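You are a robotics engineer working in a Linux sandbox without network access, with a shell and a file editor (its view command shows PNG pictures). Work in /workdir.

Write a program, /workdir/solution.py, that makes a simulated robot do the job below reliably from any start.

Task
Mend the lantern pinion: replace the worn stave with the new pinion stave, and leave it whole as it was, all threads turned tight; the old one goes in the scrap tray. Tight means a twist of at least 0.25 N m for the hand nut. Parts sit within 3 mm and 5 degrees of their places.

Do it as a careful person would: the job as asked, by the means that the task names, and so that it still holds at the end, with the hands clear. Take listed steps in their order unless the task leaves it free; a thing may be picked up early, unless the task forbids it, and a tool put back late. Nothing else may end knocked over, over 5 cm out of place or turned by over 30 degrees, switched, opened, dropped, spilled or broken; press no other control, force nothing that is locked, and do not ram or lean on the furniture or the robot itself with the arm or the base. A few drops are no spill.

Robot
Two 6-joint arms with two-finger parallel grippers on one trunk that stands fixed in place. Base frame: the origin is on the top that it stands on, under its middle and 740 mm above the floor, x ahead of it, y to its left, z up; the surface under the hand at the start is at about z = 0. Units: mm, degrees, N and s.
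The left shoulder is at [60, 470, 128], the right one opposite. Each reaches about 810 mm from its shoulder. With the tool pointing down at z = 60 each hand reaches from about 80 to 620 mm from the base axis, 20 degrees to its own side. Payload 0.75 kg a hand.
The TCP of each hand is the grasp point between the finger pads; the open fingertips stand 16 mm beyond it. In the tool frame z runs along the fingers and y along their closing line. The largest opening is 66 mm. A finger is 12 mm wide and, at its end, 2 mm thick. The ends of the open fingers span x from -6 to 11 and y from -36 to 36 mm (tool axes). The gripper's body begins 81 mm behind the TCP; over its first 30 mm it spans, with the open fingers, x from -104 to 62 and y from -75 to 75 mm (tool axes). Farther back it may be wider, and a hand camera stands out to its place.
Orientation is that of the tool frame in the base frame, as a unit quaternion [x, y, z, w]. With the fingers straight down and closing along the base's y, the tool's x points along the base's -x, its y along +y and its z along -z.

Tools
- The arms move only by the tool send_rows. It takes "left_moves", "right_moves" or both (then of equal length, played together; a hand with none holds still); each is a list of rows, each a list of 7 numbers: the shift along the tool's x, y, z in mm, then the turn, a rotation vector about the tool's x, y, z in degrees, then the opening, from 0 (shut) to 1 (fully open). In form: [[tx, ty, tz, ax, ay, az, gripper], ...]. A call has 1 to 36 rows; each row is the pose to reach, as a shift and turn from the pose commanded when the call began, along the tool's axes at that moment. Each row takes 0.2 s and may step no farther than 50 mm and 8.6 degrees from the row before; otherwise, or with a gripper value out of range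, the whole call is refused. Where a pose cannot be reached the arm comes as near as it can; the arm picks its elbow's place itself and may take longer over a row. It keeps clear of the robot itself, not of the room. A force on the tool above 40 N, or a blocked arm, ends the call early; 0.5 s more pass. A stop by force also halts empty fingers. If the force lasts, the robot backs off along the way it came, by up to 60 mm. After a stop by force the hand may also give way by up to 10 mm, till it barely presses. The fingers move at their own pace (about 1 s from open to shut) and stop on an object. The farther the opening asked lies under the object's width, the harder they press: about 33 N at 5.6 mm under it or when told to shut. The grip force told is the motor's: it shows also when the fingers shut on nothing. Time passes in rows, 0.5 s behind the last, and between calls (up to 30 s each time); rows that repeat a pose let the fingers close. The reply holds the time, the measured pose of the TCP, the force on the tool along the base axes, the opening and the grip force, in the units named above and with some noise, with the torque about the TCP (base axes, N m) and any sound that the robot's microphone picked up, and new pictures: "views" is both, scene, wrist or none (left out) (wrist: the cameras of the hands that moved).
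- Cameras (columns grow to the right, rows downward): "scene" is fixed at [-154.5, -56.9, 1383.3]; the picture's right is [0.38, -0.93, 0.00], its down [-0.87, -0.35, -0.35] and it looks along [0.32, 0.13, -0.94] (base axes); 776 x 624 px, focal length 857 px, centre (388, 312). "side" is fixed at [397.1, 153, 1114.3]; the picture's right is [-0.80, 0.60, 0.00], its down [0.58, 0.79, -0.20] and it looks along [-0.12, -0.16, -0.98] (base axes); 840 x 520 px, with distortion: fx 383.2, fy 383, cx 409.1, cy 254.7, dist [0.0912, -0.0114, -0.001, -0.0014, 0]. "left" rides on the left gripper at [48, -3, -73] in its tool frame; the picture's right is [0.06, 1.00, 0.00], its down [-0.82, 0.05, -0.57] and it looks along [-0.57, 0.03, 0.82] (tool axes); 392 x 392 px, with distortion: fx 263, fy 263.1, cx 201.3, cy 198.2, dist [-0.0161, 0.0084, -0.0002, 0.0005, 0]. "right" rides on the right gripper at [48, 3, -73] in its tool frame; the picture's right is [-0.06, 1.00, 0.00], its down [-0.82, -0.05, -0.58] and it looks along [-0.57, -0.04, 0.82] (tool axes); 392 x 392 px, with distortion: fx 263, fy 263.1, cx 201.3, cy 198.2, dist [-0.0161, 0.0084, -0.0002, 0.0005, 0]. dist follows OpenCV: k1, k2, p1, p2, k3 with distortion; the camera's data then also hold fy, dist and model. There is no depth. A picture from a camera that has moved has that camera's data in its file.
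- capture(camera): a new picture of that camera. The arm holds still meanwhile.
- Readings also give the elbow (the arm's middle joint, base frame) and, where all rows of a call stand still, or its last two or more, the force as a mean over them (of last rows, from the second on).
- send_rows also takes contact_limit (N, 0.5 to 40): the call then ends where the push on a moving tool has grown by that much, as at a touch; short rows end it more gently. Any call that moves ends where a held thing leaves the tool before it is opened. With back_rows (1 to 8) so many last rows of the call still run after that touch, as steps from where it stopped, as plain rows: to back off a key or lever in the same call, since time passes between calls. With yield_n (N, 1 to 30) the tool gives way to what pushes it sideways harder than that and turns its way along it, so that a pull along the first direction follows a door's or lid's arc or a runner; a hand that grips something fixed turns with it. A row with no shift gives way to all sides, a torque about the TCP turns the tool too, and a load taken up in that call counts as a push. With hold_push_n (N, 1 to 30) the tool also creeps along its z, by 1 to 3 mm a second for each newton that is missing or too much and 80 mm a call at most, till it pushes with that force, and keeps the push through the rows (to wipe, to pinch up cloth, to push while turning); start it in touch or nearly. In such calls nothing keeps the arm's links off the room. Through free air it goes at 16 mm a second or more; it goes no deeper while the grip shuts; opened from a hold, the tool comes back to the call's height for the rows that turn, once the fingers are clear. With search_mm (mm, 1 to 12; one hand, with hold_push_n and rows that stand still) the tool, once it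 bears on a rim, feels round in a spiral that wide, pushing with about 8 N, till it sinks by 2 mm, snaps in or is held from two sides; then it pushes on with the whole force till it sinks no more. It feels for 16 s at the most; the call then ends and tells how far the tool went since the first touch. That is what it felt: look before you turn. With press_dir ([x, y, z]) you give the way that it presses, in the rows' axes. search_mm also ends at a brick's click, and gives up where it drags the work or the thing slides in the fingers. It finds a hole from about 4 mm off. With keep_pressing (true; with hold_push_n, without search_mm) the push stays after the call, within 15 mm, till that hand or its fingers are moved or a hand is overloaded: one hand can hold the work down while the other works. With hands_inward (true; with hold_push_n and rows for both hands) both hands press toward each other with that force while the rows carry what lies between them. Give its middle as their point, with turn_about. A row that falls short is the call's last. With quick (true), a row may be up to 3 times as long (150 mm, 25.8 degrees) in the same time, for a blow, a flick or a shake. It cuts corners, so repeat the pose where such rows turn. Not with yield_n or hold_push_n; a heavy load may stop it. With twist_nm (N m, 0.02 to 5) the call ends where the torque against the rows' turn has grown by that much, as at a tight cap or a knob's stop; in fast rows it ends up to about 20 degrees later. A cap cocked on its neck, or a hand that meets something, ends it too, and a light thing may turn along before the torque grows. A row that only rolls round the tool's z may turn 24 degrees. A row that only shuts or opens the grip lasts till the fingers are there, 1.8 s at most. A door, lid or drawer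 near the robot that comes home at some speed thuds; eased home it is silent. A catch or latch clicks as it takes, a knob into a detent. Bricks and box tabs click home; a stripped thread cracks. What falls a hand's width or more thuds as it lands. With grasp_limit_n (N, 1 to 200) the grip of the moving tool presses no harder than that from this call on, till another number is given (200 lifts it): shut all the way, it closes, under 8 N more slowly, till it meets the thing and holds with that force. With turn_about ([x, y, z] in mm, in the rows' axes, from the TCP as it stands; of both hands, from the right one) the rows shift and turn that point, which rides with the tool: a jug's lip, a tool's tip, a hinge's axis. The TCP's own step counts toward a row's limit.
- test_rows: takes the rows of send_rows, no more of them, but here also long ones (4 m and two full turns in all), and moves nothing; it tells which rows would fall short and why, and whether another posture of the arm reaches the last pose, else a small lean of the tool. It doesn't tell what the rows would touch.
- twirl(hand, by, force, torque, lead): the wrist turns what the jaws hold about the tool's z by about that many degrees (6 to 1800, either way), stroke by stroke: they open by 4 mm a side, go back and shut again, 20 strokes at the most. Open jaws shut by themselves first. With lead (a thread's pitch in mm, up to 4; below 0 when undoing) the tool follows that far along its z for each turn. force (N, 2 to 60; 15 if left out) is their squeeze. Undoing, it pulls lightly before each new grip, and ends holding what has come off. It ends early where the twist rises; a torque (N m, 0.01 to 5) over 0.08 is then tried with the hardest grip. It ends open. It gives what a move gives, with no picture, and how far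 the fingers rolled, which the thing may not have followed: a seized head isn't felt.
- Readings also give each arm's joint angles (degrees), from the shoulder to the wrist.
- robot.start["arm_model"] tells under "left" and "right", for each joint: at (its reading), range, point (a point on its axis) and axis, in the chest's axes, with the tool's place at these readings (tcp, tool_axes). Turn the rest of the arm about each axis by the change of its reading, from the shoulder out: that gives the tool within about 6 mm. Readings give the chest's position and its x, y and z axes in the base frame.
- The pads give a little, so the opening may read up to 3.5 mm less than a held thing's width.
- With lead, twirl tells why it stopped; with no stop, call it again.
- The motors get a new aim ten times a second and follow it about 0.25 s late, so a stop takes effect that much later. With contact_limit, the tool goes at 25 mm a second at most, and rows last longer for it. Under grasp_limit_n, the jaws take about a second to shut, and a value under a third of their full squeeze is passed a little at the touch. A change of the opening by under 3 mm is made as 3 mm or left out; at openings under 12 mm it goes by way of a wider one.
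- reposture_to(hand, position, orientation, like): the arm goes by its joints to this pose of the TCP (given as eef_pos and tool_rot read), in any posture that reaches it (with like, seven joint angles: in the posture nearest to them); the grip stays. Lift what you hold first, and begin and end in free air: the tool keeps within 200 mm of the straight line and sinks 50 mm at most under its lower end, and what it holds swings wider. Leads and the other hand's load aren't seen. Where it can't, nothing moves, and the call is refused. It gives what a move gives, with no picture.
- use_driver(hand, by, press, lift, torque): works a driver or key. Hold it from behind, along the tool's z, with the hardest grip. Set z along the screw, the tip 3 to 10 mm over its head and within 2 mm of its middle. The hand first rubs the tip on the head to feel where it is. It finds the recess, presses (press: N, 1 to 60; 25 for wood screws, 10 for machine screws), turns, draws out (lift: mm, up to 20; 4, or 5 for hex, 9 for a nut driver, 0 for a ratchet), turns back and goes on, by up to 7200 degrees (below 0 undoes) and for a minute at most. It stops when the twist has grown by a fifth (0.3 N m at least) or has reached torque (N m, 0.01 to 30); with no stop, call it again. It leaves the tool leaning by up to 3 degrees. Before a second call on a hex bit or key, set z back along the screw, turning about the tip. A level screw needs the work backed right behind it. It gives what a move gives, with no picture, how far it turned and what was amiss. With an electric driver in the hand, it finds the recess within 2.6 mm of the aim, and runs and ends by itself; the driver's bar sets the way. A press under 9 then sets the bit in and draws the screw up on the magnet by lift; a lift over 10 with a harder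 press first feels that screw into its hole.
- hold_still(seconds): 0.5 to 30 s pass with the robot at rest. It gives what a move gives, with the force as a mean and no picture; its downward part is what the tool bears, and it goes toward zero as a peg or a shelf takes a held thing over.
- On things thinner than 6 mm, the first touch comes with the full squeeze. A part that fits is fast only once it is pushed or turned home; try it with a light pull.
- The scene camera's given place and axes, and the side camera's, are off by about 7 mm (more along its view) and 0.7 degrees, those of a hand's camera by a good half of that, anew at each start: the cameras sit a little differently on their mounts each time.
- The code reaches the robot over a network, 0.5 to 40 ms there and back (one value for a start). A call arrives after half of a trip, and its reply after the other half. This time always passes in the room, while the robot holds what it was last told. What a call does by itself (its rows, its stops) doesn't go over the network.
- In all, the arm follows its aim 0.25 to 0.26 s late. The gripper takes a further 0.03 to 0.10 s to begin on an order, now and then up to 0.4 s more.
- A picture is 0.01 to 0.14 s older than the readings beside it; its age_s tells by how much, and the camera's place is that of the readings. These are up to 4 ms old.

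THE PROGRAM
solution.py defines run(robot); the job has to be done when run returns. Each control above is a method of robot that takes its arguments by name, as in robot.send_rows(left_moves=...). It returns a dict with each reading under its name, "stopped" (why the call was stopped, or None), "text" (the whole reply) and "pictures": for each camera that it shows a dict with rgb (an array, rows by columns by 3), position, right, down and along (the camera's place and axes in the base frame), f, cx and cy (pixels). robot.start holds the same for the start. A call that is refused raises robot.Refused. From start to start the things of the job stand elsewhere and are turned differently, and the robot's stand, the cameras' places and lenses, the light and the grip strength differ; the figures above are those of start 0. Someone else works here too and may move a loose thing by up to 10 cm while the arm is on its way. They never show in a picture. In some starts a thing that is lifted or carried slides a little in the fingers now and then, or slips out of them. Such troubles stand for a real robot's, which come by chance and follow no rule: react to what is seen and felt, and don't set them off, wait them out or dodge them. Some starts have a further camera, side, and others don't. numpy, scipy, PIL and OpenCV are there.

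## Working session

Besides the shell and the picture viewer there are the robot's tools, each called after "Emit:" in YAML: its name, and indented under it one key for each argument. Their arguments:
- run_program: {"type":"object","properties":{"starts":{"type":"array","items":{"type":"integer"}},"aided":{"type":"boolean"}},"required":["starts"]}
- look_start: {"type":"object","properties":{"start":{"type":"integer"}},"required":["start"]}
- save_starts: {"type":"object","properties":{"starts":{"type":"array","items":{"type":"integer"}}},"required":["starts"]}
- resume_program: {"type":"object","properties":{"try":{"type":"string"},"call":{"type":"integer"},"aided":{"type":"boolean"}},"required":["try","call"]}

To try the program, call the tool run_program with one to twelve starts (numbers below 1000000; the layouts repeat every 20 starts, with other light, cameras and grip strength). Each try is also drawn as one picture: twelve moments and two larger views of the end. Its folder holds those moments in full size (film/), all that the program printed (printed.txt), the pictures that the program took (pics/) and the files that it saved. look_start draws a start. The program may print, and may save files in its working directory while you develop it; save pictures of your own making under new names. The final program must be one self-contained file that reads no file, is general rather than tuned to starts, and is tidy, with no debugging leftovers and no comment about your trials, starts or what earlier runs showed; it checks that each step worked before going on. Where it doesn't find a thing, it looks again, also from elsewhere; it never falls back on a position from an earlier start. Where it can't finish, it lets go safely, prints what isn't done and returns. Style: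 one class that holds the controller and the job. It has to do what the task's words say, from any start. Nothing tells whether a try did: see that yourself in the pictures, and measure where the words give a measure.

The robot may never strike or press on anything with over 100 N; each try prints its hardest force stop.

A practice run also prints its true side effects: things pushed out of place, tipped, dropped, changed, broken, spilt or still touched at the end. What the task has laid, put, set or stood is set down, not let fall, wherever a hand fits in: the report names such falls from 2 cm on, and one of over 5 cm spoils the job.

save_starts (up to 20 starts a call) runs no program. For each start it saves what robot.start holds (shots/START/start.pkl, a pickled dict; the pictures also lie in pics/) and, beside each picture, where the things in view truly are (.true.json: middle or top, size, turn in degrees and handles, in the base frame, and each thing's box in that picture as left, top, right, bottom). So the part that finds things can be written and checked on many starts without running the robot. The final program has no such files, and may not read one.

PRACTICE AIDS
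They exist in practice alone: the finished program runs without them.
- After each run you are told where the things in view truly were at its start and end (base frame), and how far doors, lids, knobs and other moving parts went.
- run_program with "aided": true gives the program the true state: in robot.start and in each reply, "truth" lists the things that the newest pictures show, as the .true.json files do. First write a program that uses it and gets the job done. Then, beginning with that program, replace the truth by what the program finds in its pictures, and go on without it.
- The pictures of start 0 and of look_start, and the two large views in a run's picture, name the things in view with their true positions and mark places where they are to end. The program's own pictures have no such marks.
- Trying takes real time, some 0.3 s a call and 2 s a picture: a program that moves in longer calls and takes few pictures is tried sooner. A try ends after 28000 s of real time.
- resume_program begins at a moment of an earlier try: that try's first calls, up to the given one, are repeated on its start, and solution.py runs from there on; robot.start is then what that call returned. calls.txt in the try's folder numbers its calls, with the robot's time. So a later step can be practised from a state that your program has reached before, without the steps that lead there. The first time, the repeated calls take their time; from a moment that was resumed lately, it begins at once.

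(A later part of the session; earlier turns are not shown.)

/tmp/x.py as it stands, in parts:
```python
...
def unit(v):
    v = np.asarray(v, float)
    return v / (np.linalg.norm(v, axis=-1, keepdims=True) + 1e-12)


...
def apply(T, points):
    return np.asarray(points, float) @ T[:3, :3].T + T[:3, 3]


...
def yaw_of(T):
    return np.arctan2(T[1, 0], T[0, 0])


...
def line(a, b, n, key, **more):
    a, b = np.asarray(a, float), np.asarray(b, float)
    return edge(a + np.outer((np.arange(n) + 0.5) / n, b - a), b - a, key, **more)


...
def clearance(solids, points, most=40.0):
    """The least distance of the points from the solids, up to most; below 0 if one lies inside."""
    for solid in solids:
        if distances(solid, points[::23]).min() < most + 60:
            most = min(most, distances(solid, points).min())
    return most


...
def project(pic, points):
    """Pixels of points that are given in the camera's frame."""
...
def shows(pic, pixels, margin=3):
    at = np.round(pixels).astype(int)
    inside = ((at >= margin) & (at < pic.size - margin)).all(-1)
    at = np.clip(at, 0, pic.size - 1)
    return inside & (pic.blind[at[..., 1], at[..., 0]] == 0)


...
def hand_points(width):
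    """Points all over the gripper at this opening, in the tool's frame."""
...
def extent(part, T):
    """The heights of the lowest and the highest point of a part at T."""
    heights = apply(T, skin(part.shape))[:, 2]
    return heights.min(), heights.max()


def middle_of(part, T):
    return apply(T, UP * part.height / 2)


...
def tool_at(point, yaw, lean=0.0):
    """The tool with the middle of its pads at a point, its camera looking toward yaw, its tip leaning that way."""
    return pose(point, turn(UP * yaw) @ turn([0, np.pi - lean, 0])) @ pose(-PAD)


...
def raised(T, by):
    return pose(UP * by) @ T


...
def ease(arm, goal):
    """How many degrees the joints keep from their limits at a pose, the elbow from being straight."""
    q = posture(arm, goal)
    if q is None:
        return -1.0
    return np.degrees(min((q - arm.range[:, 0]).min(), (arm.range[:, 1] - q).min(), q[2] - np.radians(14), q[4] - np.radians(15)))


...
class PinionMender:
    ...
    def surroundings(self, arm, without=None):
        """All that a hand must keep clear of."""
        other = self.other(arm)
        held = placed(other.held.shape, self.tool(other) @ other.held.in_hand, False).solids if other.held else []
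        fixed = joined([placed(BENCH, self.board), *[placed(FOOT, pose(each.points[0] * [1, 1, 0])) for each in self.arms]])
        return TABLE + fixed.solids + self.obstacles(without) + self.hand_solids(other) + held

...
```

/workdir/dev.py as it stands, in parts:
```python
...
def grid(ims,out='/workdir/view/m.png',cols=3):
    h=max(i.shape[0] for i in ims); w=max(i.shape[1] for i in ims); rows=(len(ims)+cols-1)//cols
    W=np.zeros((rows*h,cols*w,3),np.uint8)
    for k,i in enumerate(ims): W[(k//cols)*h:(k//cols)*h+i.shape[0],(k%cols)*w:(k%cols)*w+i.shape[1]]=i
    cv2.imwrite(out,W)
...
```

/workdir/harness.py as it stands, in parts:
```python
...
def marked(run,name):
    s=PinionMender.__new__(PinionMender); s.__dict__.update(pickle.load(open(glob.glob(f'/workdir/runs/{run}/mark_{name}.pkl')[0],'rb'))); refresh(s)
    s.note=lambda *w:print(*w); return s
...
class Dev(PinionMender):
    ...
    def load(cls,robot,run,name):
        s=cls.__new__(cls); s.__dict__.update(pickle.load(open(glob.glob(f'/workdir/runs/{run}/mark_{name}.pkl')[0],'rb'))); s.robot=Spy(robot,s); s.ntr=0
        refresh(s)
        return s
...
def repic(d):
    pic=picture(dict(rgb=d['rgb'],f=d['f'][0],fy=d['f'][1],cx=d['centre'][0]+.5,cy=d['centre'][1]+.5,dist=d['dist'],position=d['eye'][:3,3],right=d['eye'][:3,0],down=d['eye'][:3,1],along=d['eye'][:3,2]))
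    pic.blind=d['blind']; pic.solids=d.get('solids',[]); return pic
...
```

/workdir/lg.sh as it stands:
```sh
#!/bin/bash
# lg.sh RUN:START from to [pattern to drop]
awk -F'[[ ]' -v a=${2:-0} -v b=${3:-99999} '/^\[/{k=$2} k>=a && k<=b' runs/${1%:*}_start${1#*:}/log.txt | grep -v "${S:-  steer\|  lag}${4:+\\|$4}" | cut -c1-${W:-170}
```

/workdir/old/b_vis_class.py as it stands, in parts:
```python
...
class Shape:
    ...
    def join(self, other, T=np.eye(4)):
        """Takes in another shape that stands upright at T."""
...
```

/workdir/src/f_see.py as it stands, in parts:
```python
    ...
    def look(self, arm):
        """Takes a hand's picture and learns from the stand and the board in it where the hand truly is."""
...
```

```bash
cd /workdir && for s in 121 122 129; do echo == $s; grep -E -A1 "TROUBLE|found|INJ|MARK [0-9]" runs/030_start$s/log.txt | grep -E "TROUBLE|found|INJ|MARK [0-9]|true" | head -44 | cut -c1-150; done
```

```text
== 121
[16 40s] MARK 1 call 16
[20 56s] found new stave False [   0.     0.     1.   298.7 -246.9   11.9]
      true [300.0, -245.0, 55.0] yaw -90.0 tilt 0
[24 77s] found scrap tray False [  0.    0.    1.  258.2 229.2  11.5]
      true [260.0, 230.0, 28.0] yaw -90.0 tilt 0
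[24 77s] MARK 2 call 24
[69 132s] MARK 3 call 69
[103 167s] MARK 4 call 103
[106 167s] INJECTED ('thread cap', 'off') at [293. -45. 223.] -> [280.9, -67.3, 251.0] 0.0
[106 176s] TROUBLE the thread cap has left the fingers
[121 201s] found thread cap False [ -1.   -0.2   0.  466.3  -5.8  22.4]
      true [455.0, -6.0, 23.0] yaw -73.0 tilt 90
[184 279s] found thread cap False [   0.     0.     1.   330.9 -357.8   11.8]
      true [332.0, -355.0, 22.0] yaw -92.0 tilt 0
[184 279s] MARK 5 call 184
[347 500s] MARK 6 call 347
[383 537s] MARK 7 call 383
[386 538s] INJECTED ('hand nut', 'off') at [292. -46. 217.] -> [260.1, -126.6, 194.5] 0.0
[386 548s] TROUBLE the hand nut has left the fingers
[405 599s] found hand nut False [   0.     0.     1.   152.4 -257.6   -0.2]
      true [153.0, -257.0, 12.0] yaw -170.0 tilt 16
[415 613s] TROUBLE the hand nut isn't where it was
[430 652s] found hand nut False [   0.     0.     1.   153.9 -259.    -0.5]
      true [153.0, -257.0, 12.0] yaw -170.0 tilt 16
[439 664s] TROUBLE the hand nut isn't where it was
[454 700s] found hand nut False [   0.     0.     1.   151.2 -259.4   -0.1]
      true [153.0, -257.0, 12.0] yaw -170.0 tilt 16
[511 760s] MARK 8 call 511
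[544 795s] MARK 9 call 544
[547 795s] INJECTED ('hand nut', 'off') at [291. -46. 217.] -> [253.0, -117.6, 194.3] 0.0
[547 807s] TROUBLE the hand nut has left the fingers
[570 874s] found hand nut False [   0.     0.    -1.   243.3 -306.5   29.4]
      true [244.0, -304.0, 21.0] yaw 25.0 tilt 180
[638 988s] found hand nut False [  -1.    -0.2    0.   262.2 -183.2   28.1]
      true [249.0, -184.0, 29.0] yaw -77.0 tilt 90
[701 1078s] found hand nut False [   0.     0.    -1.   310.  -422.2   30.2]
      true [312.0, -420.0, 21.0] yaw -139.0 tilt 180
[770 1197s] found hand nut False [   1.     0.2    0.   241.5 -189.8   28.9]
      true [250.0, -185.0, 29.0] yaw -80.0 tilt 90
[840 1305s] found hand nut False [   1.     0.2    0.   248.2 -181.    28.7]
      true [257.0, -176.0, 29.0] yaw -79.0 tilt 90
[933 1520s] found hand nut False [   1.     0.2    0.   244.8 -184.5   28.3]
      true [253.0, -178.0, 29.0] yaw -79.0 tilt 90
[967 1560s] TROUBLE the hand nut can't be set upright
== 122
[16 40s] MARK 1 call 16
[20 55s] found new stave False [   0.     0.     1.   298.9 -243.5   12. ]
      true [300.0, -245.0, 55.0] yaw -90.0 tilt 0
[24 76s] found scrap tray False [  0.    0.    1.  257.2 232.6  11.4]
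      true [260.0, 230.0, 28.0] yaw -90.0 tilt 0
[24 76s] MARK 2 call 24
[71 132s] MARK 3 call 71
[104 165s] MARK 4 call 104
[107 166s] INJECTED ('thread cap', 'off') at [290. -40. 222.] -> [262.0, -106.1, 226.3] 0.0
[107 175s] TROUBLE the thread cap has left the fingers
[121 193s] found thread cap False [   0.4    0.9    0.   223.7 -202.5   22.1]
      true [229.0, -195.0, 23.0] yaw -24.0 tilt 90
[185 268s] found thread cap False [   0.     0.    -1.   288.8 -176.    31.5]
      true [290.0, -177.0, 22.0] yaw -12.0 tilt 180
[246 353s] found thread cap False [   0.    -0.    -1.   271.3 -172.4   31.4]
      true [273.0, -174.0, 22.0] yaw 76.0 tilt 180
[308 433s] found thread cap False [  -0.9   -0.4    0.   335.6 -354.3   21.9]
      true [327.0, -360.0, 23.0] yaw 113.0 tilt 90
[375 505s] found thread cap False [   0.     0.    -1.   287.2 -378.8   31.3]
      true [288.0, -380.0, 22.0] yaw 84.0 tilt 180
[435 580s] found thread cap False [   1.     0.2    0.   248.8 -179.3   21.8]
      true [259.0, -179.0, 23.0] yaw 99.0 tilt 90
[464 607s] TROUBLE the thread cap can't be set upright
[496 652s] found thread cap False [   1.     0.2    0.   250.1 -180.3   21.8]
      true [261.0, -180.0, 23.0] yaw 100.0 tilt 90
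[558 724s] found thread cap False [   1.     0.2    0.   251.8 -179.5   21.9]
      true [262.0, -179.0, 23.0] yaw 100.0 tilt 90
[619 795s] found thread cap False [   1.     0.2    0.   251.4 -179.3   21.8]
      true [262.0, -179.0, 23.0] yaw 100.0 tilt 90
[681 867s] found thread cap False [   1.     0.2    0.   252.3 -180.    21.8]
      true [263.0, -180.0, 23.0] yaw 100.0 tilt 90
[745 938s] found thread cap False [   1.     0.2    0.   252.5 -179.3   21.8]
      true [263.0, -179.0, 23.0] yaw 100.0 tilt 90
[808 1008s] found thread cap False [   1.     0.2    0.   253.1 -179.7   21.8]
      true [264.0, -179.0, 23.0] yaw 100.0 tilt 90
[837 1034s] TROUBLE the thread cap can't be set upright
[871 1078s] found thread cap False [   1.     0.2    0.   252.7 -180.1   21.9]
      true [263.0, -180.0, 23.0] yaw 99.0 tilt 90
[935 1152s] found thread cap False [   1.     0.2    0.   251.3 -179.2   21.9]
      true [262.0, -179.0, 23.0] yaw 100.0 tilt 90
[998 1222s] found thread cap False [   1.     0.2    0.   250.6 -178.5   21.9]
      true [261.0, -178.0, 23.0] yaw 100.0 tilt 90
[1060 1291s] found thread cap False [   1.     0.2    0.   253.1 -178.9   21.9]
      true [264.0, -179.0, 23.0] yaw 100.0 tilt 90
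== 129
[16 39s] MARK 1 call 16
[20 53s] found new stave False [   0.     0.     1.   301.1 -252.1   11.9]
      true [300.0, -245.0, 55.0] yaw -90.0 tilt 0
[24 75s] found scrap tray False [  0.    0.    1.  259.8 224.3  11.4]
      true [260.0, 230.0, 28.0] yaw -90.0 tilt 0
[24 75s] MARK 2 call 24
[80 137s] MARK 3 call 80
[114 170s] MARK 4 call 114
[117 170s] INJECTED ('thread cap', 'off') at [291. -47. 223.] -> [253.1, -120.0, 199.5] 0.0
[117 180s] TROUBLE the thread cap has left the fingers
[147 243s] found thread cap False [   0.7   -0.    -0.7   94.1 -301.6   18.5]
      true [100.0, -295.0, 12.0] yaw 88.0 tilt 134
[206 319s] found thread cap False [   0.     0.    -1.   293.6 -178.8   31.5]
      true [293.0, -172.0, 22.0] yaw 100.0 tilt 180
[268 401s] found thread cap False [   1.     0.2    0.   252.1 -188.4   21.8]
      true [260.0, -180.0, 23.0] yaw -81.0 tilt 90
[330 467s] found thread cap False [   1.     0.2    0.   256.4 -187.1   21.8]
      true [265.0, -179.0, 23.0] yaw -82.0 tilt 90
[392 534s] found thread cap False [   1.     0.2    0.   254.3 -187.4   22.1]
      true [263.0, -179.0, 23.0] yaw -82.0 tilt 90
[454 602s] found thread cap False [   1.     0.2    0.   254.8 -188.    21.8]
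      true [263.0, -180.0, 23.0] yaw -82.0 tilt 90
[484 629s] TROUBLE the thread cap can't be set upright
[517 674s] found thread cap False [   1.     0.2    0.   255.8 -186.8   21.9]
      true [264.0, -179.0, 23.0] yaw -82.0 tilt 90
[578 741s] found thread cap False [   1.     0.2    0.   254.3 -187.1   21.9]
      true [263.0, -179.0, 23.0] yaw -82.0 tilt 90
[644 811s] found thread cap False [   1.     0.2    0.   255.9 -187.9   21.9]
      true [264.0, -180.0, 23.0] yaw -81.0 tilt 90
[705 881s] found thread cap False [   1.     0.2    0.   255.  -188.4   21.8]
      true [264.0, -180.0, 23.0] yaw -81.0 tilt 90
[767 950s] found thread cap False [   1.     0.2    0.   255.7 -187.4   21.9]
      true [264.0, -179.0, 23.0] yaw -81.0 tilt 90
[829 1016s] found thread cap False [   1.     0.2    0.   255.3 -187.6   21.9]
      true [264.0, -179.0, 23.0] yaw -81.0 tilt 90
[857 1042s] TROUBLE the thread cap can't be set upright
[890 1086s] found thread cap False [   1.     0.2    0.   255.1 -187.1   21.8]
      true [264.0, -179.0, 23.0] yaw -81.0 tilt 90
[956 1156s] found thread cap False [   1.     0.2    0.   254.9 -189.    21.7]
      true [263.0, -181.0, 23.0] yaw -82.0 tilt 90
[1017 1229s] found thread cap False [   0.     0.     1.   270.3 -186.9   11.3]
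      true [269.0, -180.0, 22.0] yaw -57.0 tilt 0
[1017 1229s] MARK 5 call 1017
[1167 1432s] MARK 6 call 1167
```

```bash
cd /workdir && ./lg.sh 030:122 121 310 "steer|lag|look|spy|route" | cut -c1-210 | head -70
```

```text
[121 193s] look right 456 532 moved [0.17 0.3  0.29] strain 1.0
[121 193s] spy thread cap False 43 72 credit [0.43 0.46] [  -0.     0.1    1.   228.1 -194.2   12.1]
[121 193s] spy thread cap False 68 68 credit [0.94 0.73] [   0.4    0.9    0.   223.7 -202.5   21.9]
[121 193s] spy thread cap False 31 74 credit [0.37 0.23] [  -0.1   -0.7   -0.7  226.6 -190.3   30.8]
[121 193s] spy thread cap False 35 64 credit [0.41 0.31] [   0.    -0.1   -1.   226.4 -195.8   31.5]
[121 193s] found thread cap False [   0.4    0.9    0.   223.7 -202.5   22.1]
      true [229.0, -195.0, 23.0] yaw -24.0 tilt 90
[121 193s] chosen right [ 229. -191.   32.] yaw 65 lean 7 cost room ease [10.7  7.5 26.6]
[121 193s] route right [ 229. -191.   77.] [0 1] [0.] [40. 24.] 1
[123 197s] look right 170 226 moved [-0.16  0.14  0.14] strain 1.1
[123 197s] part thread cap 68 72 [66.0, 17.0] [ 0.4  0.2 -0.1] [-0.6 -0.2 -0. ] [ 223.6 -202.5   21.7]
      true [229.0, -195.0, 23.0] yaw -24.0 tilt 90
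[130 203s] look right 107 161 moved [-0.05  0.07  0.06] strain 0.6
[130 203s] part thread cap 65 70 [62.5, 18.5] [-0.2  0.1  0.4] [-0.8 -0.1  0. ] [ 223.6 -202.2   21.8]
      true [229.0, -195.0, 23.0] yaw -24.0 tilt 90
[152 220s] look right 46 79 moved [0. 0. 0.] strain 0.9
[152 220s] held thread cap (46, 50) (46, 50) False [-0.3 -0.1 -0.3] [ 0.  -0.4 -0. ] at [ 223.3 -204.2   45.8] 89.4 -107.9
      true [228.0, -197.0, 47.0] yaw -18.0 tilt 91
[152 220s] chosen right [ 261. -179.   37.] yaw 10 lean 40 cost room ease [-1.6 12.  25. ]
[152 220s] route right [ 261. -179.   69.] [ 0 26  1] [0. 0.] [12. 32.] 7
[154 233s] look right 38 43 moved [0. 0. 0.] strain 2.0
[154 233s] held thread cap (47, 50) (47, 50) False [-0.1 -0.  -0. ] [-0.1 -0.5 -0. ] at [ 256.2 -177.5   54.1] 56.1 10.0
      true [264.0, -176.0, 59.0] yaw -154.0 tilt 57
[181 254s] chosen right [ 214. -243.  242.] yaw 55 lean 0 cost room ease [ 0.  25.  35.3]
[181 254s] route right [ 214. -243.  242.] [0 2 1] [0. 0.] [27. 40.] 3
[183 261s] look right 516 566 moved [ 0.02 -0.2  -0.01] strain 0.8
[183 261s] spy thread cap False 55 72 credit [0.71] [  -0.    -0.     1.   291.5 -174.3   11.9]
[183 261s] spy thread cap False 38 62 credit [0.59] [  -0.5   -0.9    0.   295.2 -168.    22.5]
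[183 261s] spy thread cap False 49 64 credit [0.65] [   0.4    0.6   -0.7  289.1 -176.3   30.7]
[183 261s] spy thread cap False 57 64 credit [0.8] [   0.    -0.    -1.   289.5 -175.9   31.6]
[183 261s] chosen right [ 299. -203.  125.] yaw 112 lean 0 cost room ease [ 3.  25.  54.4]
[183 261s] route right [ 299. -203.  125.] [0 1] [0.] [40. 31.] 1
[185 268s] look right 266 311 moved [-0.11 -0.34  0.19] strain 1.5
[185 268s] spy thread cap False 55 71 credit [0.71 0.71] [   0.    -0.     1.   288.3 -174.5   12.4]
[185 268s] spy thread cap False 37 62 credit [0.45 0.4 ] [   0.2   -1.     0.   287.  -166.9   22.5]
[185 268s] spy thread cap False 45 63 credit [0.66 0.45] [  -0.1    0.7   -0.7  289.  -176.2   30.5]
[185 268s] spy thread cap False 60 63 credit [0.9 0.8] [  -0.     0.    -1.   289.  -176.1   31.5]
[185 268s] found thread cap False [   0.     0.    -1.   288.8 -176.    31.5]
      true [290.0, -177.0, 22.0] yaw -12.0 tilt 180
[185 268s] chosen right [ 291. -180.   31.] yaw -67 lean -10 cost room ease [25.5  6.2 32.7]
[185 268s] route right [ 291. -180.   76.] [ 0  2 20  1] [0. 0. 0.] [30.  9.] 30
[188 284s] look right 80 82 moved [0.8  0.26 0.87] strain 2.8
[188 284s] part thread cap 53 61 [49.0, 25.5] [-0.9 -0.1  0.2] [ 0.  -0.1  0. ] [ 289.8 -176.1   31.3]
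      true [290.0, -177.0, 22.0] yaw -12.0 tilt 180
[194 289s] look right 60 66 moved [ 0.26 -0.04  0.15] strain 1.3
[194 289s] part thread cap 57 61 [55.0, 30.0] [ 0.  -0.   0.5] [ 0.1 -0.1  0. ] [ 289.8 -176.1   30.8]
      true [290.0, -177.0, 22.0] yaw -12.0 tilt 180
[217 307s] look right 30 32 moved [0. 0. 0.] strain 0.7
[217 307s] held thread cap (37, 38) (37, 38) False [ 0.1 -0.3  0.5] [-0.1 -0.1  0. ] at [ 289.6 -177.1   54.8] 0.2 -179.5
      true [291.0, -179.0, 46.0] yaw -12.0 tilt 180
[217 307s] chosen right [ 258. -179.   33.] yaw 10 lean 40 cost room ease [-1.6 12.  25.1]
[217 307s] route right [ 258. -179.   65.] [0 8 1] [0. 0.] [ 9. 30.] 5
[219 322s] look right 37 44 moved [0. 0. 0.] strain 1.6
[219 322s] held thread cap (37, 38) (37, 38) False [-0.1 -0.2  0.6] [-0.  -0.1 -0. ] at [ 256.1 -179.7   62.1] 50.4 -94.0
      true [262.0, -179.0, 57.0] yaw 77.0 tilt 130
[242 340s] chosen right [ 215. -243.  242.] yaw 55 lean 0 cost room ease [ 0.  25.  35.1]
[242 340s] route right [ 215. -243.  242.] [0 2 1] [0. 0.] [25. 40.] 3
[244 346s] look right 520 566 moved [-0.06 -0.06 -0.02] strain 0.8
[244 346s] spy thread cap False 52 71 credit [0.65] [  -0.    -0.     1.   273.2 -170.7   12. ]
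[244 346s] spy thread cap False 41 64 credit [0.58] [  -0.6   -0.8    0.   277.9 -165.2   22.5]
[244 346s] spy thread cap False 48 63 credit [0.65] [   0.5    0.5   -0.7  271.4 -172.7   30.6]
[244 346s] spy thread cap False 56 63 credit [0.78] [   0.     0.    -1.   271.7 -172.5   31.7]
[244 346s] chosen right [ 282. -199.  125.] yaw 115 lean 0 cost room ease [ 3.6 25.  54.3]
[244 346s] route right [ 282. -199.  125.] [0 1] [0.] [40. 25.] 1
[246 353s] look right 212 255 moved [-0.03  0.09 -0.12] strain 1.5
[246 353s] spy thread cap False 55 71 credit [0.7  0.66] [   0.    -0.     1.   270.7 -171.1   12.4]
[246 353s] spy thread cap False 39 62 credit [0.5  0.32] [   0.2   -1.     0.   269.2 -163.3   22.5]
[246 353s] spy thread cap False 45 63 credit [0.65 0.36] [  -0.2    0.7   -0.7  271.5 -172.7   30.5]
[246 353s] spy thread cap False 60 63 credit [0.9  0.79] [  -0.     0.    -1.   271.4 -172.5   31.4]
[246 353s] found thread cap False [   0.    -0.    -1.   271.3 -172.4   31.4]
```

```bash
cd /workdir && cat > t21.py <<'EOF'
from harness import *
s=marked('030_start122','t1'); arm=s.arms[1]
print(np.degrees(arm.range).round(), arm.points[0])
t=time.time(); n=0
for d in (220,280,340,400,460,520,580):
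    print('dist',d)
    for lean in (-40,-30,-20,0,20,40):
        row=[]
        for aside in range(-180,181,20):
            p=arm.points[0]*[1,1,0]+[d*np.cos(.7),d*np.sin(.7),24]
            g=tool_at(p,.7+np.radians(aside),np.radians(lean)); row.append(min(ease(arm,g),ease(arm,raised(g,45)))); n+=2
        print(f'  {lean:4}',' '.join(f'{x:3.0f}' if x>4 else '  .' for x in row))
print('      ',' '.join(f'{x:3}'[-3:] for x in range(-180,181,20)),(time.time()-t)/n)
EOF
python3 t21.py
```

```text
[[-175.  175.]
 [-104.   70.]
 [   2.  178.]
 [-175.  175.]
 [-105.  126.]
 [-175.  175.]] [  60.39 -469.98   80.1 ]
dist 220
   -40   .   8  16  25  34  42  44  39  36  35  36  39  43  43  34  25  16   9   .
   -30   .   9  19  26  33  40  45  46  43  42  43  46  46  40  33  26  20  10   .
   -20   .  14  21  28  33  37  42  45  47  48  47  45  42  38  33  28  21  14   .
     0   .  14  32  32  32  32  32  32  32  32  32  32  32  32  32  32  32  17   .
    20   .   6  18  30  37  33  28  21  15  11  14  21  28  33  37  33  21   9   .
    40   .   .  11  18  25  31  25  17  10   .   9  16  25  34  28  21  13   5   .
dist 280
   -40   .   7  23  35  45  49  41  35  31  29  31  35  41  49  45  35  23   7   .
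   -30   .   4  18  30  39  48  48  43  40  38  40  43  48  48  40  30  18   5   .
   -20   .  12  19  27  35  42  47  51  49  48  49  51  47  42  35  28  19  12   .
     0   .  14  33  33  33  33  33  33  33  33  33  33  33  33  33  33  33  17   .
    20   .   7  20  33  42  35  28  20  12   9  12  19  27  35  41  36  23  10   .
    40   .   4  14  23  30  37  35  23   7   .   6  22  35  40  33  25  16   7   .
dist 340
   -40   .   .  20  34  46  47  37  29  24  22  24  29  37  47  47  34  21   5   .
   -30   .   .  17  30  41  51  45  38  34  33  34  38  45  51  41  30  18   .   .
   -20   .  13  20  29  37  45  51  48  44  43  44  47  51  45  37  29  20  13   .
     0   .  14  34  36  36  36  36  36  37  37  37  36  36  36  36  36  36  17   .
    20   .   8  22  36  45  37  29  21  13  10  13  20  29  37  45  39  25  11   .
    40   .   6  17  27  36  43  34  20   4   .   .  20  34  46  38  30  20   8   .
dist 400
   -40   .   .  19  35  47  40  32  22  15  13  15  22  32  40  46  35  20   .   .
   -30   .   5  18  32  44  44  39  32  27  25  27  32  39  44  44  32  19   5   .
   -20   .  16  23  32  41  48  44  41  38  37  38  41  44  48  41  32  23  16   .
     0   .  14  34  41  41  41  41  41  41  41  41  41  41  41  41  41  37  17   .
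    20   .   9  24  39  48  41  32  24  16  14  16  23  32  41  48  42  27  12   .
    40   .   8  21  32  41  47  35  20   .   .   .  19  35  47  41  32  22  11   .
dist 460
   -40   .   .  20  36  38  31  23  11   .   .   .  10  23  30  38  37  20   .   .
   -30   .   8  21  35  41  35  29  22  15  12  15  22  29  35  41  35  21   8   .
   -20   .  20  27  36  42  38  34  30  28  27  28  30  34  38  42  37  27  20   .
     0   .  14  34  43  43  42  42  42  42  42  42  42  42  42  43  43  37  16   .
    20   .  10  26  35  39  43  37  28  21  18  21  28  37  43  39  35  29  13   .
    40   .   .  11  24  31  38  37  20   .   .   .  20  37  39  31  24  11   .   .
dist 520
   -40   .   4  22  37  28  18   .   .   .   .   .   .   .  18  28  36  22   4   .
   -30   .  13  25  37  31  23  13   .   .   .   .   .  13  23  30  37  26  13   .
   -20   .  22  33  37  32  26  21  15   .   .   .  15  21  26  32  37  33  25   .
     0   .  14  32  32  31  31  31  31  31  31  31  31  31  31  31  32  32  16   .
    20   .  12  17  22  27  32  36  34  27  25  27  34  36  32  27  22  17  12   .
    40   .   .   .   .  19  29  37  23   5   .   4  22  37  29  19   5   .   .   .
dist 580
   -40   .   8  26  26  15   .   .   .   .   .   .   .   .   .  15  26  26   8   .
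   -30   .  20  32  26  17   .   .   .   .   .   .   .   .   .  17  26  32  20   .
   -20   .  20  29  24  17   .   .   .   .   .   .   .   .   .  17  24  29  23   .
     0   .  14  16  16  15  14  14  13  12  12  12  13  14  14  15  16  16  16   .
    20   .   .   .   .   .  17  24  28  31  32  31  29  24  18   .   .   .   .   .
    40   .   .   .   .   .  15  26  27   9   .   9  26  26  15   .   .   .   .   .
       180 160 140 120 100 -80 -60 -40 -20   0  20  40  60  80 100 120 140 160 180 0.0054802649600762775
```

```bash
cd /workdir && grep -E "TROUBLE|MARK t" runs/030_start129/log.txt | tail -12; cat > t22.py <<'EOF'
from harness import *
for run,mk,name in (('030_start123','t2','thread cap'),('030_start137','t2','thread cap'),('030_start132','t3','hand nut'),('030_start120','t8','hand nut'),('030_start129',sys.argv[1],'hand nut')):
    s=marked(run,mk); part=s.parts[name]; T=part.T; m=middle_of(part,T)
    print(run,name,m,T[:3,2],'yaw',np.degrees(yaw_of(T)).round(),'axis yaw',np.degrees(np.arctan2(T[1,2],T[0,2])).round())
    arm=s.main; solids=s.surroundings(arm,part)
    for opening in (part.opening,part.width+12):
      body=hand_points(opening); print(' opening',opening)
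      for lean in (-40,-30,-20,-10,0,10,20,30,40):
        row=[]
        for yaw in range(-180,180,15):
            g=tool_at([*m[:2],max(m[2],extent(part,T)[0]+10)],np.radians(yaw),np.radians(lean))
            room=min(clearance(solids,apply(g,body)+UP*l,9) for l in (0,15,45))
            row.append('  .' if room<1.5 else '  x' if ease(arm,g)<4 else f'{room:3.0f}')
        if set(row)!={'  .'}: print(f'  {lean:4}',' '.join(row))
    print('      ',' '.join(f'{x:3}'[-3:] for x in range(-180,180,15)))
EOF
python3 t22.py t9
```

```text
[1422 1751s] TROUBLE the hand nut has left the fingers
[1422 1751s] MARK t6 call 1422
[1530 1868s] TROUBLE the hand nut has left the fingers
[1530 1868s] MARK t7 call 1530
[1546 1896s] TROUBLE no hand gets at the hand nut
[1546 1896s] MARK t8 call 1546
[1548 1903s] TROUBLE no hand gets at the hand nut
[1548 1903s] MARK t9 call 1548
[1550 1906s] TROUBLE no hand gets at the hand nut
[1550 1906s] MARK t10 call 1550
[1552 1910s] TROUBLE no hand gets at the hand nut
[1552 1910s] MARK t11 call 1552
030_start123 thread cap [ 232.99 -140.92   22.48] [0.11 0.99 0.  ] yaw 84.0 axis yaw 84.0
 opening 44
   -40   .   .   .   .   .   x   .   .   .   .   .   .   .   .   .   .   .   .   .   .   .   .   .   .
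   -30   .   .   .   .   .   x   .   .   .   .   .   .   .   .   .   .   .   .   .   .   .   .   .   .
   -20   .   .   .   .   .   3   .   .   .   .   .   .   .   .   .   .   .   .   .   .   .   .   .   .
    30   .   .   .   .   .   .   .   .   .   .   .   .   .   .   .   .   .   x   .   .   .   .   .   .
    40   .   .   .   .   .   .   .   .   .   .   .   .   .   .   .   .   .   x   .   .   .   .   .   .
 opening 32.5
   -40   .   .   .   .   .   x   .   .   .   .   .   .   .   .   .   .   .   .   .   .   .   .   .   .
   -30   .   .   .   .   .   x   .   .   .   .   .   .   .   .   .   .   .   .   .   .   .   .   .   .
   -20   .   .   .   .   .   3   .   .   .   .   .   .   .   .   .   .   .   .   .   .   .   .   .   .
    30   .   .   .   .   .   .   .   .   .   .   .   .   .   .   .   .   .   x   .   .   .   .   .   .
    40   .   .   .   .   .   .   .   .   .   .   .   .   .   .   .   .   .   x   .   .   .   .   .   .
       180 165 150 135 120 105 -90 -75 -60 -45 -30 -15   0  15  30  45  60  75  90 105 120 135 150 165
030_start137 thread cap [ 262.79 -139.65   23.52] [-0.58  0.4  -0.71] yaw -35.0 axis yaw 145.0
 opening 44
 opening 32.5
       180 165 150 135 120 105 -90 -75 -60 -45 -30 -15   0  15  30  45  60  75  90 105 120 135 150 165
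030_start132 hand nut [ 242.95 -154.62   21.43] [0. 0. 1.] yaw 55.0 axis yaw 0.0
 opening 56
 opening 46
       180 165 150 135 120 105 -90 -75 -60 -45 -30 -15   0  15  30  45  60  75  90 105 120 135 150 165
030_start120 hand nut [ 313.01 -205.21   28.77] [-0.83  0.56  0.  ] yaw -124.0 axis yaw 146.0
 opening 56
   -40   .   .   .   x   x   9   6   .   .   .   .   .   .   .   6   .   .   .   .   .   .   .   .   .
   -30   .   .   .   x   x   9   8   .   .   .   .   .   .   2   6   .   .   .   .   .   .   .   .   .
   -20   .   .   .   x   9   9   8   .   .   .   .   .   .   .   6   .   .   .   .   .   .   .   .   .
   -10   .   .   .   x   9   9   9   .   .   .   .   .   .   .   6   .   .   .   .   .   .   .   .   .
     0   .   .   .   x   9   9   9   2   .   .   .   .   .   .   5   .   .   .   .   .   .   .   .   .
    10   .   .   6   x   .   9   6   7   3   .   .   .   .   .   .   .   .   .   .   .   .   .   .   .
    20   .   .   6   .   .   .   .   .   .   .   .   .   .   .   .   4   5   4   6   .   .   .   .   .
    30   .   2   6   .   .   .   .   .   .   .   .   .   .   .   .   x   x   9   8   .   .   .   .   .
    40   .   .   6   .   .   .   .   .   .   .   .   .   .   .   .   x   x   8   8   .   .   .   .   .
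 opening 46
   -40   .   .   .   .   x   9   3   .   .   .   .   .   .   .   4   .   .   .   .   .   .   .   .   .
   -30   .   .   .   .   x   9   3   .   .   .   .   .   .   .   4   .   .   .   .   .   .   .   .   .
   -20   .   .   .   .   9   9   3   .   .   .   .   .   .   .   3   .   .   .   .   .   .   .   .   .
   -10   .   .   .   .   9   9   4   .   .   .   .   .   .   .   4   .   .   .   .   .   .   .   .   .
     0   .   .   .   x   9   9   9   .   .   .   .   .   .   .   5   .   .   .   .   .   .   .   .   .
    10   .   .   4   x   .   9   6   7   3   .   .   .   .   .   .   .   .   .   .   .   .   .   .   .
    20   .   .   3   .   .   .   .   .   .   .   .   .   .   .   .   .   5   4   4   .   .   .   .   .
    30   .   .   4   .   .   .   .   .   .   .   .   .   .   .   .   .   x   9   3   .   .   .   .   .
    40   .   .   4   .   .   .   .   .   .   .   .   .   .   .   .   .   x   8   3   .   .   .   .   .
       180 165 150 135 120 105 -90 -75 -60 -45 -30 -15   0  15  30  45  60  75  90 105 120 135 150 165
030_start129 hand nut [ 273.83 -152.05   28.7 ] [0.67 0.75 0.  ] yaw 138.0 axis yaw 48.0
 opening 56
 opening 46
       180 165 150 135 120 105 -90 -75 -60 -45 -30 -15   0  15  30  45  60  75  90 105 120 135 150 165
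```

```bash
cd /workdir && ls runs/030_start132/ runs/030_start132/film | head -40; python3 - <<'EOF'
import cv2,glob,numpy as np
fs=sorted(glob.glob('/workdir/runs/030_start132/film/*'))
print([ (f.split('/')[-1],cv2.imread(f).shape) for f in fs][:16])
EOF
```

```text
runs/030_start132/:
calls.txt
film
film.png
log.txt
mark_1.pkl
mark_2.pkl
mark_3.pkl
mark_4.pkl
mark_5.pkl
mark_6.pkl
mark_7.pkl
mark_8.pkl
mark_t1.pkl
mark_t2.pkl
mark_t3.pkl
mark_t4.pkl
mark_t5.pkl
mark_t6.pkl
mark_t7.pkl
out.txt
ov
pics
printed.txt
raw.pkl
solution.py
truth.txt

runs/030_start132/film:
00_0s.png
01_36s.png
02_75s.png
03_112s.png
04_139s.png
05_178s.png
06_226s.png
07_291s.png
08_362s.png
09_474s.png
10_585s.png
[('00_0s.png', (400, 640, 3)), ('01_36s.png', (400, 640, 3)), ('02_75s.png', (400, 640, 3)), ('03_112s.png', (400, 640, 3)), ('04_139s.png', (400, 640, 3)), ('05_178s.png', (400, 640, 3)), ('06_226s.png', (400, 640, 3)), ('07_291s.png', (400, 640, 3)), ('08_362s.png', (400, 640, 3)), ('09_474s.png', (400, 640, 3)), ('10_585s.png', (400, 640, 3)), ('11_683s.png', (400, 640, 3))]
```

View /workdir/runs/030_start132/film.png

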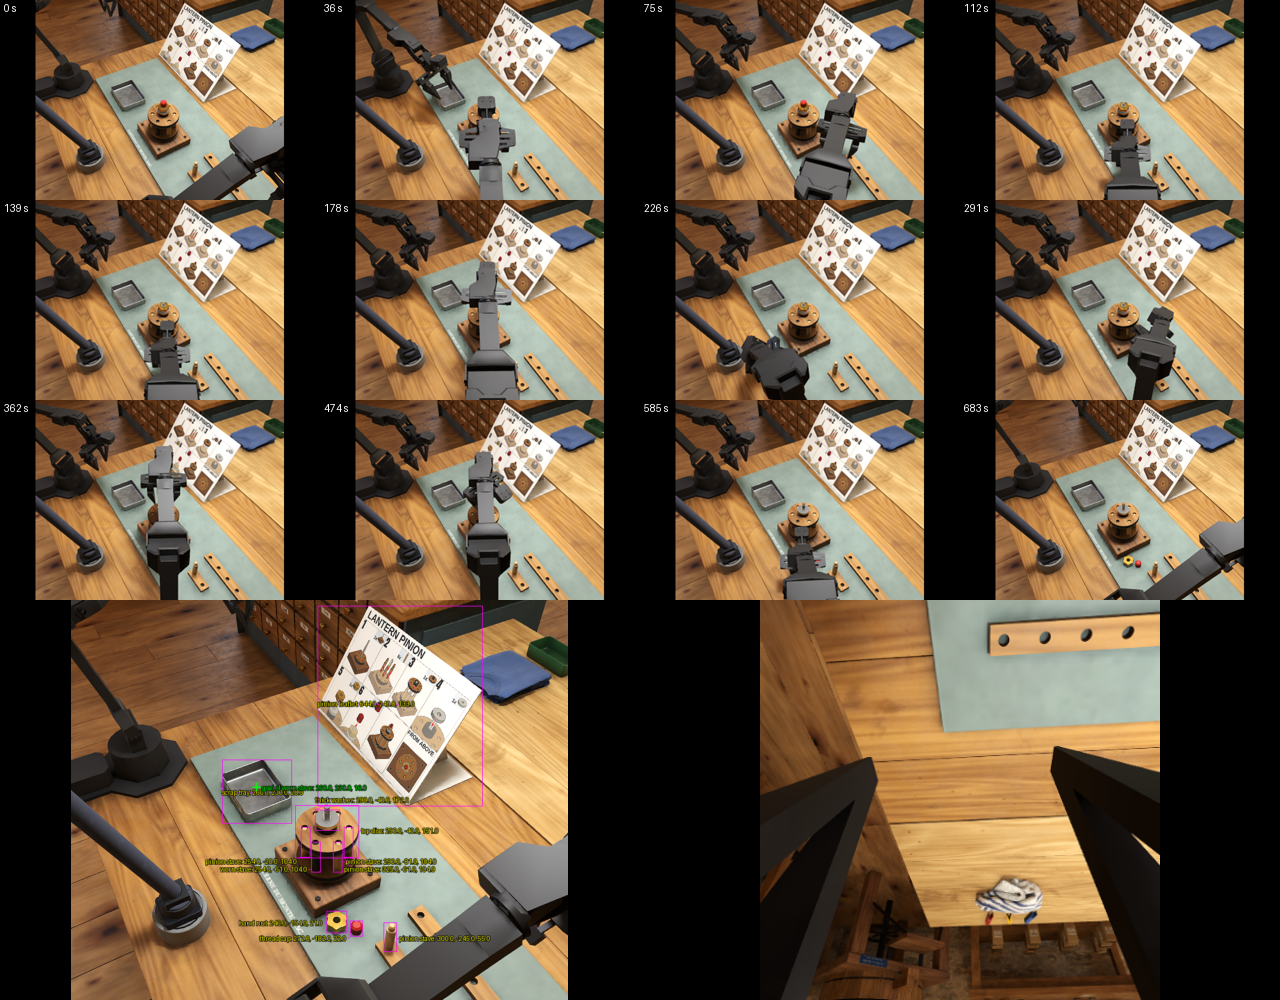

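```bash
cd /workdir && cat > carve.py <<'EOF'
from harness import *
import random; random.seed(0)
fs=glob.glob('runs/0[23][0689]_start*/ov/*look.pkl'); random.shuffle(fs)
xs,ys,zs=np.arange(-120,100,3.),np.arange(-90,91,3.),np.arange(-250,25,3.)
G=np.stack(np.meshgrid(xs,ys,zs,indexing='ij'),-1).reshape(-1,3).astype(np.float32)
res={}; views={}
for f in fs[:6000]:
    d=pickle.load(open(f,'rb')); me=d[6]; o='left' if me=='right' else 'right'; T,w=d[3][o]
    arm=[a for a in d[5]['arms'] if a.hand==o][0]
    if len(arm.sights)<6: continue
    v=inv(d[0]['eye'])@T; c=apply(v,[0,0,-80])
    if c[2]<60 or np.linalg.norm(c)>520 or np.abs(c[:2]/c[2]).max()>0.85: continue
    k=0 if w<25 else 1 if w<48 else 2
    dirn=unit(inv(v)[:3,3]-[0,0,-80])
    if any(dirn@u>0.997 for u in views.setdefault(k,[])): continue
    views[k].append(dirn)
    pic=repic(d[0]); P=apply(v,G); px=project(pic,P); ok=shows(pic,px)&(P[:,2]>20)
    im=pic.image; bg=((im[...,0]-im[...,2]>45)|(im[...,1]-im[...,0]>14)|(im.min(2)>185)).astype(np.uint8)
    bg=cv2.erode(bg,np.ones((3,3),np.uint8))
    a=np.clip(np.round(px).astype(int),0,391); r=res.setdefault(k,np.zeros(len(G),np.int16)); r+=ok&(bg[a[:,1],a[:,0]]>0)
print({k:len(v) for k,v in views.items()})
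pickle.dump((xs,ys,zs,{k:r.reshape(len(xs),len(ys),len(zs)) for k,r in res.items()},views),open('/tmp/carve.pkl','wb'))
EOF
time python3 carve.py; cat > carve2.py <<'EOF'
import pickle,numpy as np,cv2
xs,ys,zs,res,views=pickle.load(open('/tmp/carve.pkl','rb'))
rows=[]
for k in sorted(res):
    row=[]
    for z in (-30,-50,-65,-80,-95,-110,-125,-145,-175,-210):
        sl=res[k][:,:,np.abs(zs-z).argmin()]
        im=np.where(sl<=0,255,np.where(sl<=1,170,np.where(sl<=3,90,0))).astype(np.uint8)
        im=cv2.cvtColor(cv2.resize(im,None,fx=4,fy=4,interpolation=0),cv2.COLOR_GRAY2BGR)
        for x in (-100,-50,0,50): cv2.line(im,(0,int((x-xs[0])/3*4+2)),(999,int((x-xs[0])/3*4+2)),(0,160,0),1)
        for y in (-75,-50,-25,0,25,50,75): cv2.line(im,(int((y-ys[0])/3*4+2),0),(int((y-ys[0])/3*4+2),999),(200,100,0),1)
        cv2.putText(im,f'w{k} z{z}',(3,14),0,.5,(0,0,255),1); row.append(np.pad(im,((2,2),(2,2),(0,0)),constant_values=128))
    rows+=[np.hstack(row[:5]),np.hstack(row[5:])]
cv2.imwrite('/workdir/view/m.png',np.vstack(rows))
EOF
python3 carve2.py
```

```text
{1: 41, 2: 88, 0: 16}
real	0m33.076s
user	0m32.632s
sys	0m3.705s
```

View /workdir/view/m.png

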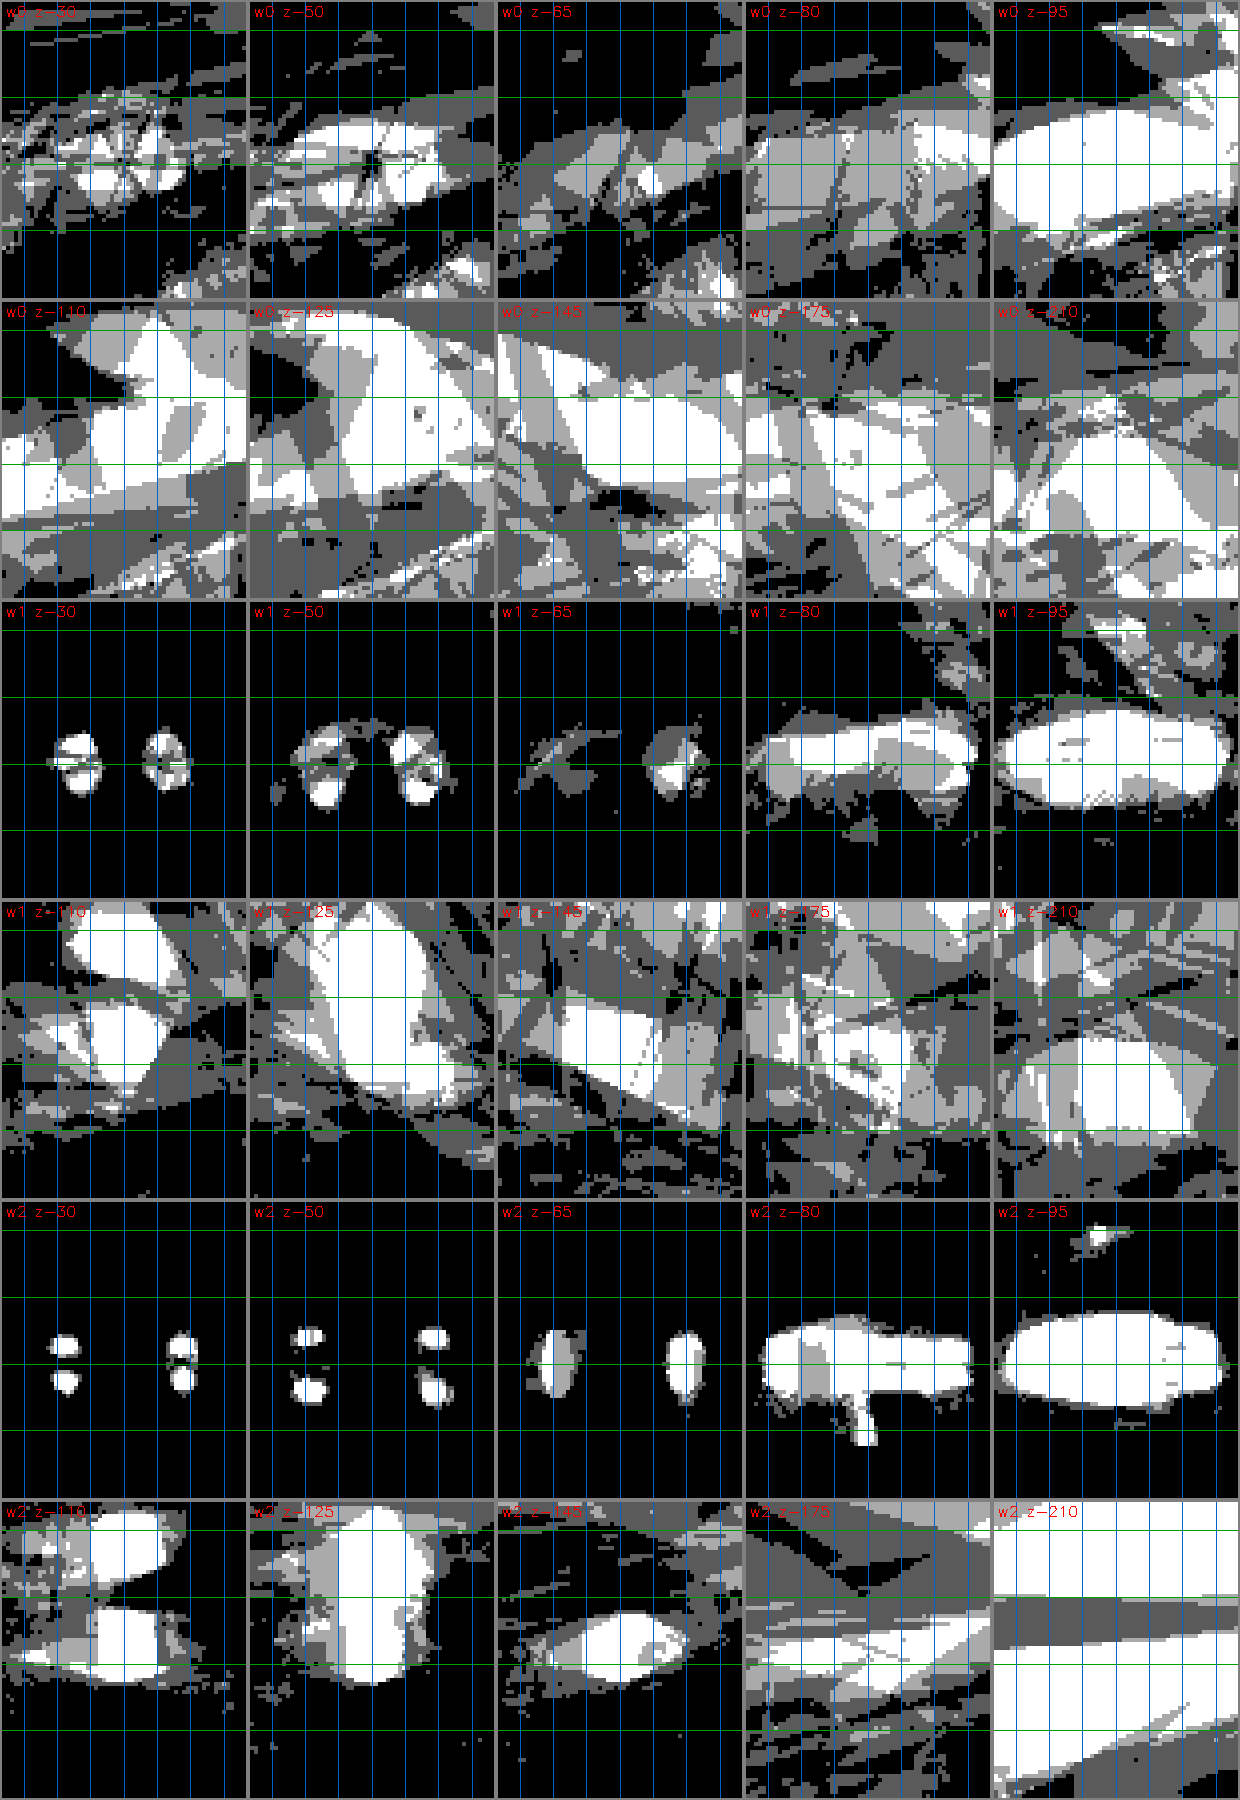

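```bash
cd /workdir && cat > carve3.py <<'EOF'
from harness import *
xs,ys,zs,res,views=pickle.load(open('/tmp/carve.pkl','rb'))
ims=[]
for k in (2,1):
  for axis,sel in ((1,np.abs(ys)<12),(1,np.abs(ys)>30),(0,np.abs(xs+5)<25)):
    sl=(res[k][:,sel].min(1) if axis==1 else res[k][sel].min(0)).T; h=xs if axis==1 else ys
    im=np.where(sl<=0,255,np.where(sl<=1,170,np.where(sl<=3,90,0))).astype(np.uint8)
    im=cv2.cvtColor(cv2.resize(im,None,fx=5,fy=5,interpolation=0),cv2.COLOR_GRAY2BGR)
    for z in range(-200,1,25): cv2.line(im,(0,int((z-zs[0])/3*5+2)),(999,int((z-zs[0])/3*5+2)),(0,160,0),1); cv2.putText(im,str(z),(0,int((z-zs[0])/3*5)),0,.4,(0,0,255))
    for y in range(-100,76,25): cv2.line(im,(int((y-h[0])/3*5+2),0),(int((y-h[0])/3*5+2),999),(200,100,0),1); cv2.putText(im,str(y),(int((y-h[0])/3*5),12),0,.4,(0,0,255))
    ims.append(im)
grid(ims,cols=3)
EOF
python3 carve3.py
```

```text
(no output)
```

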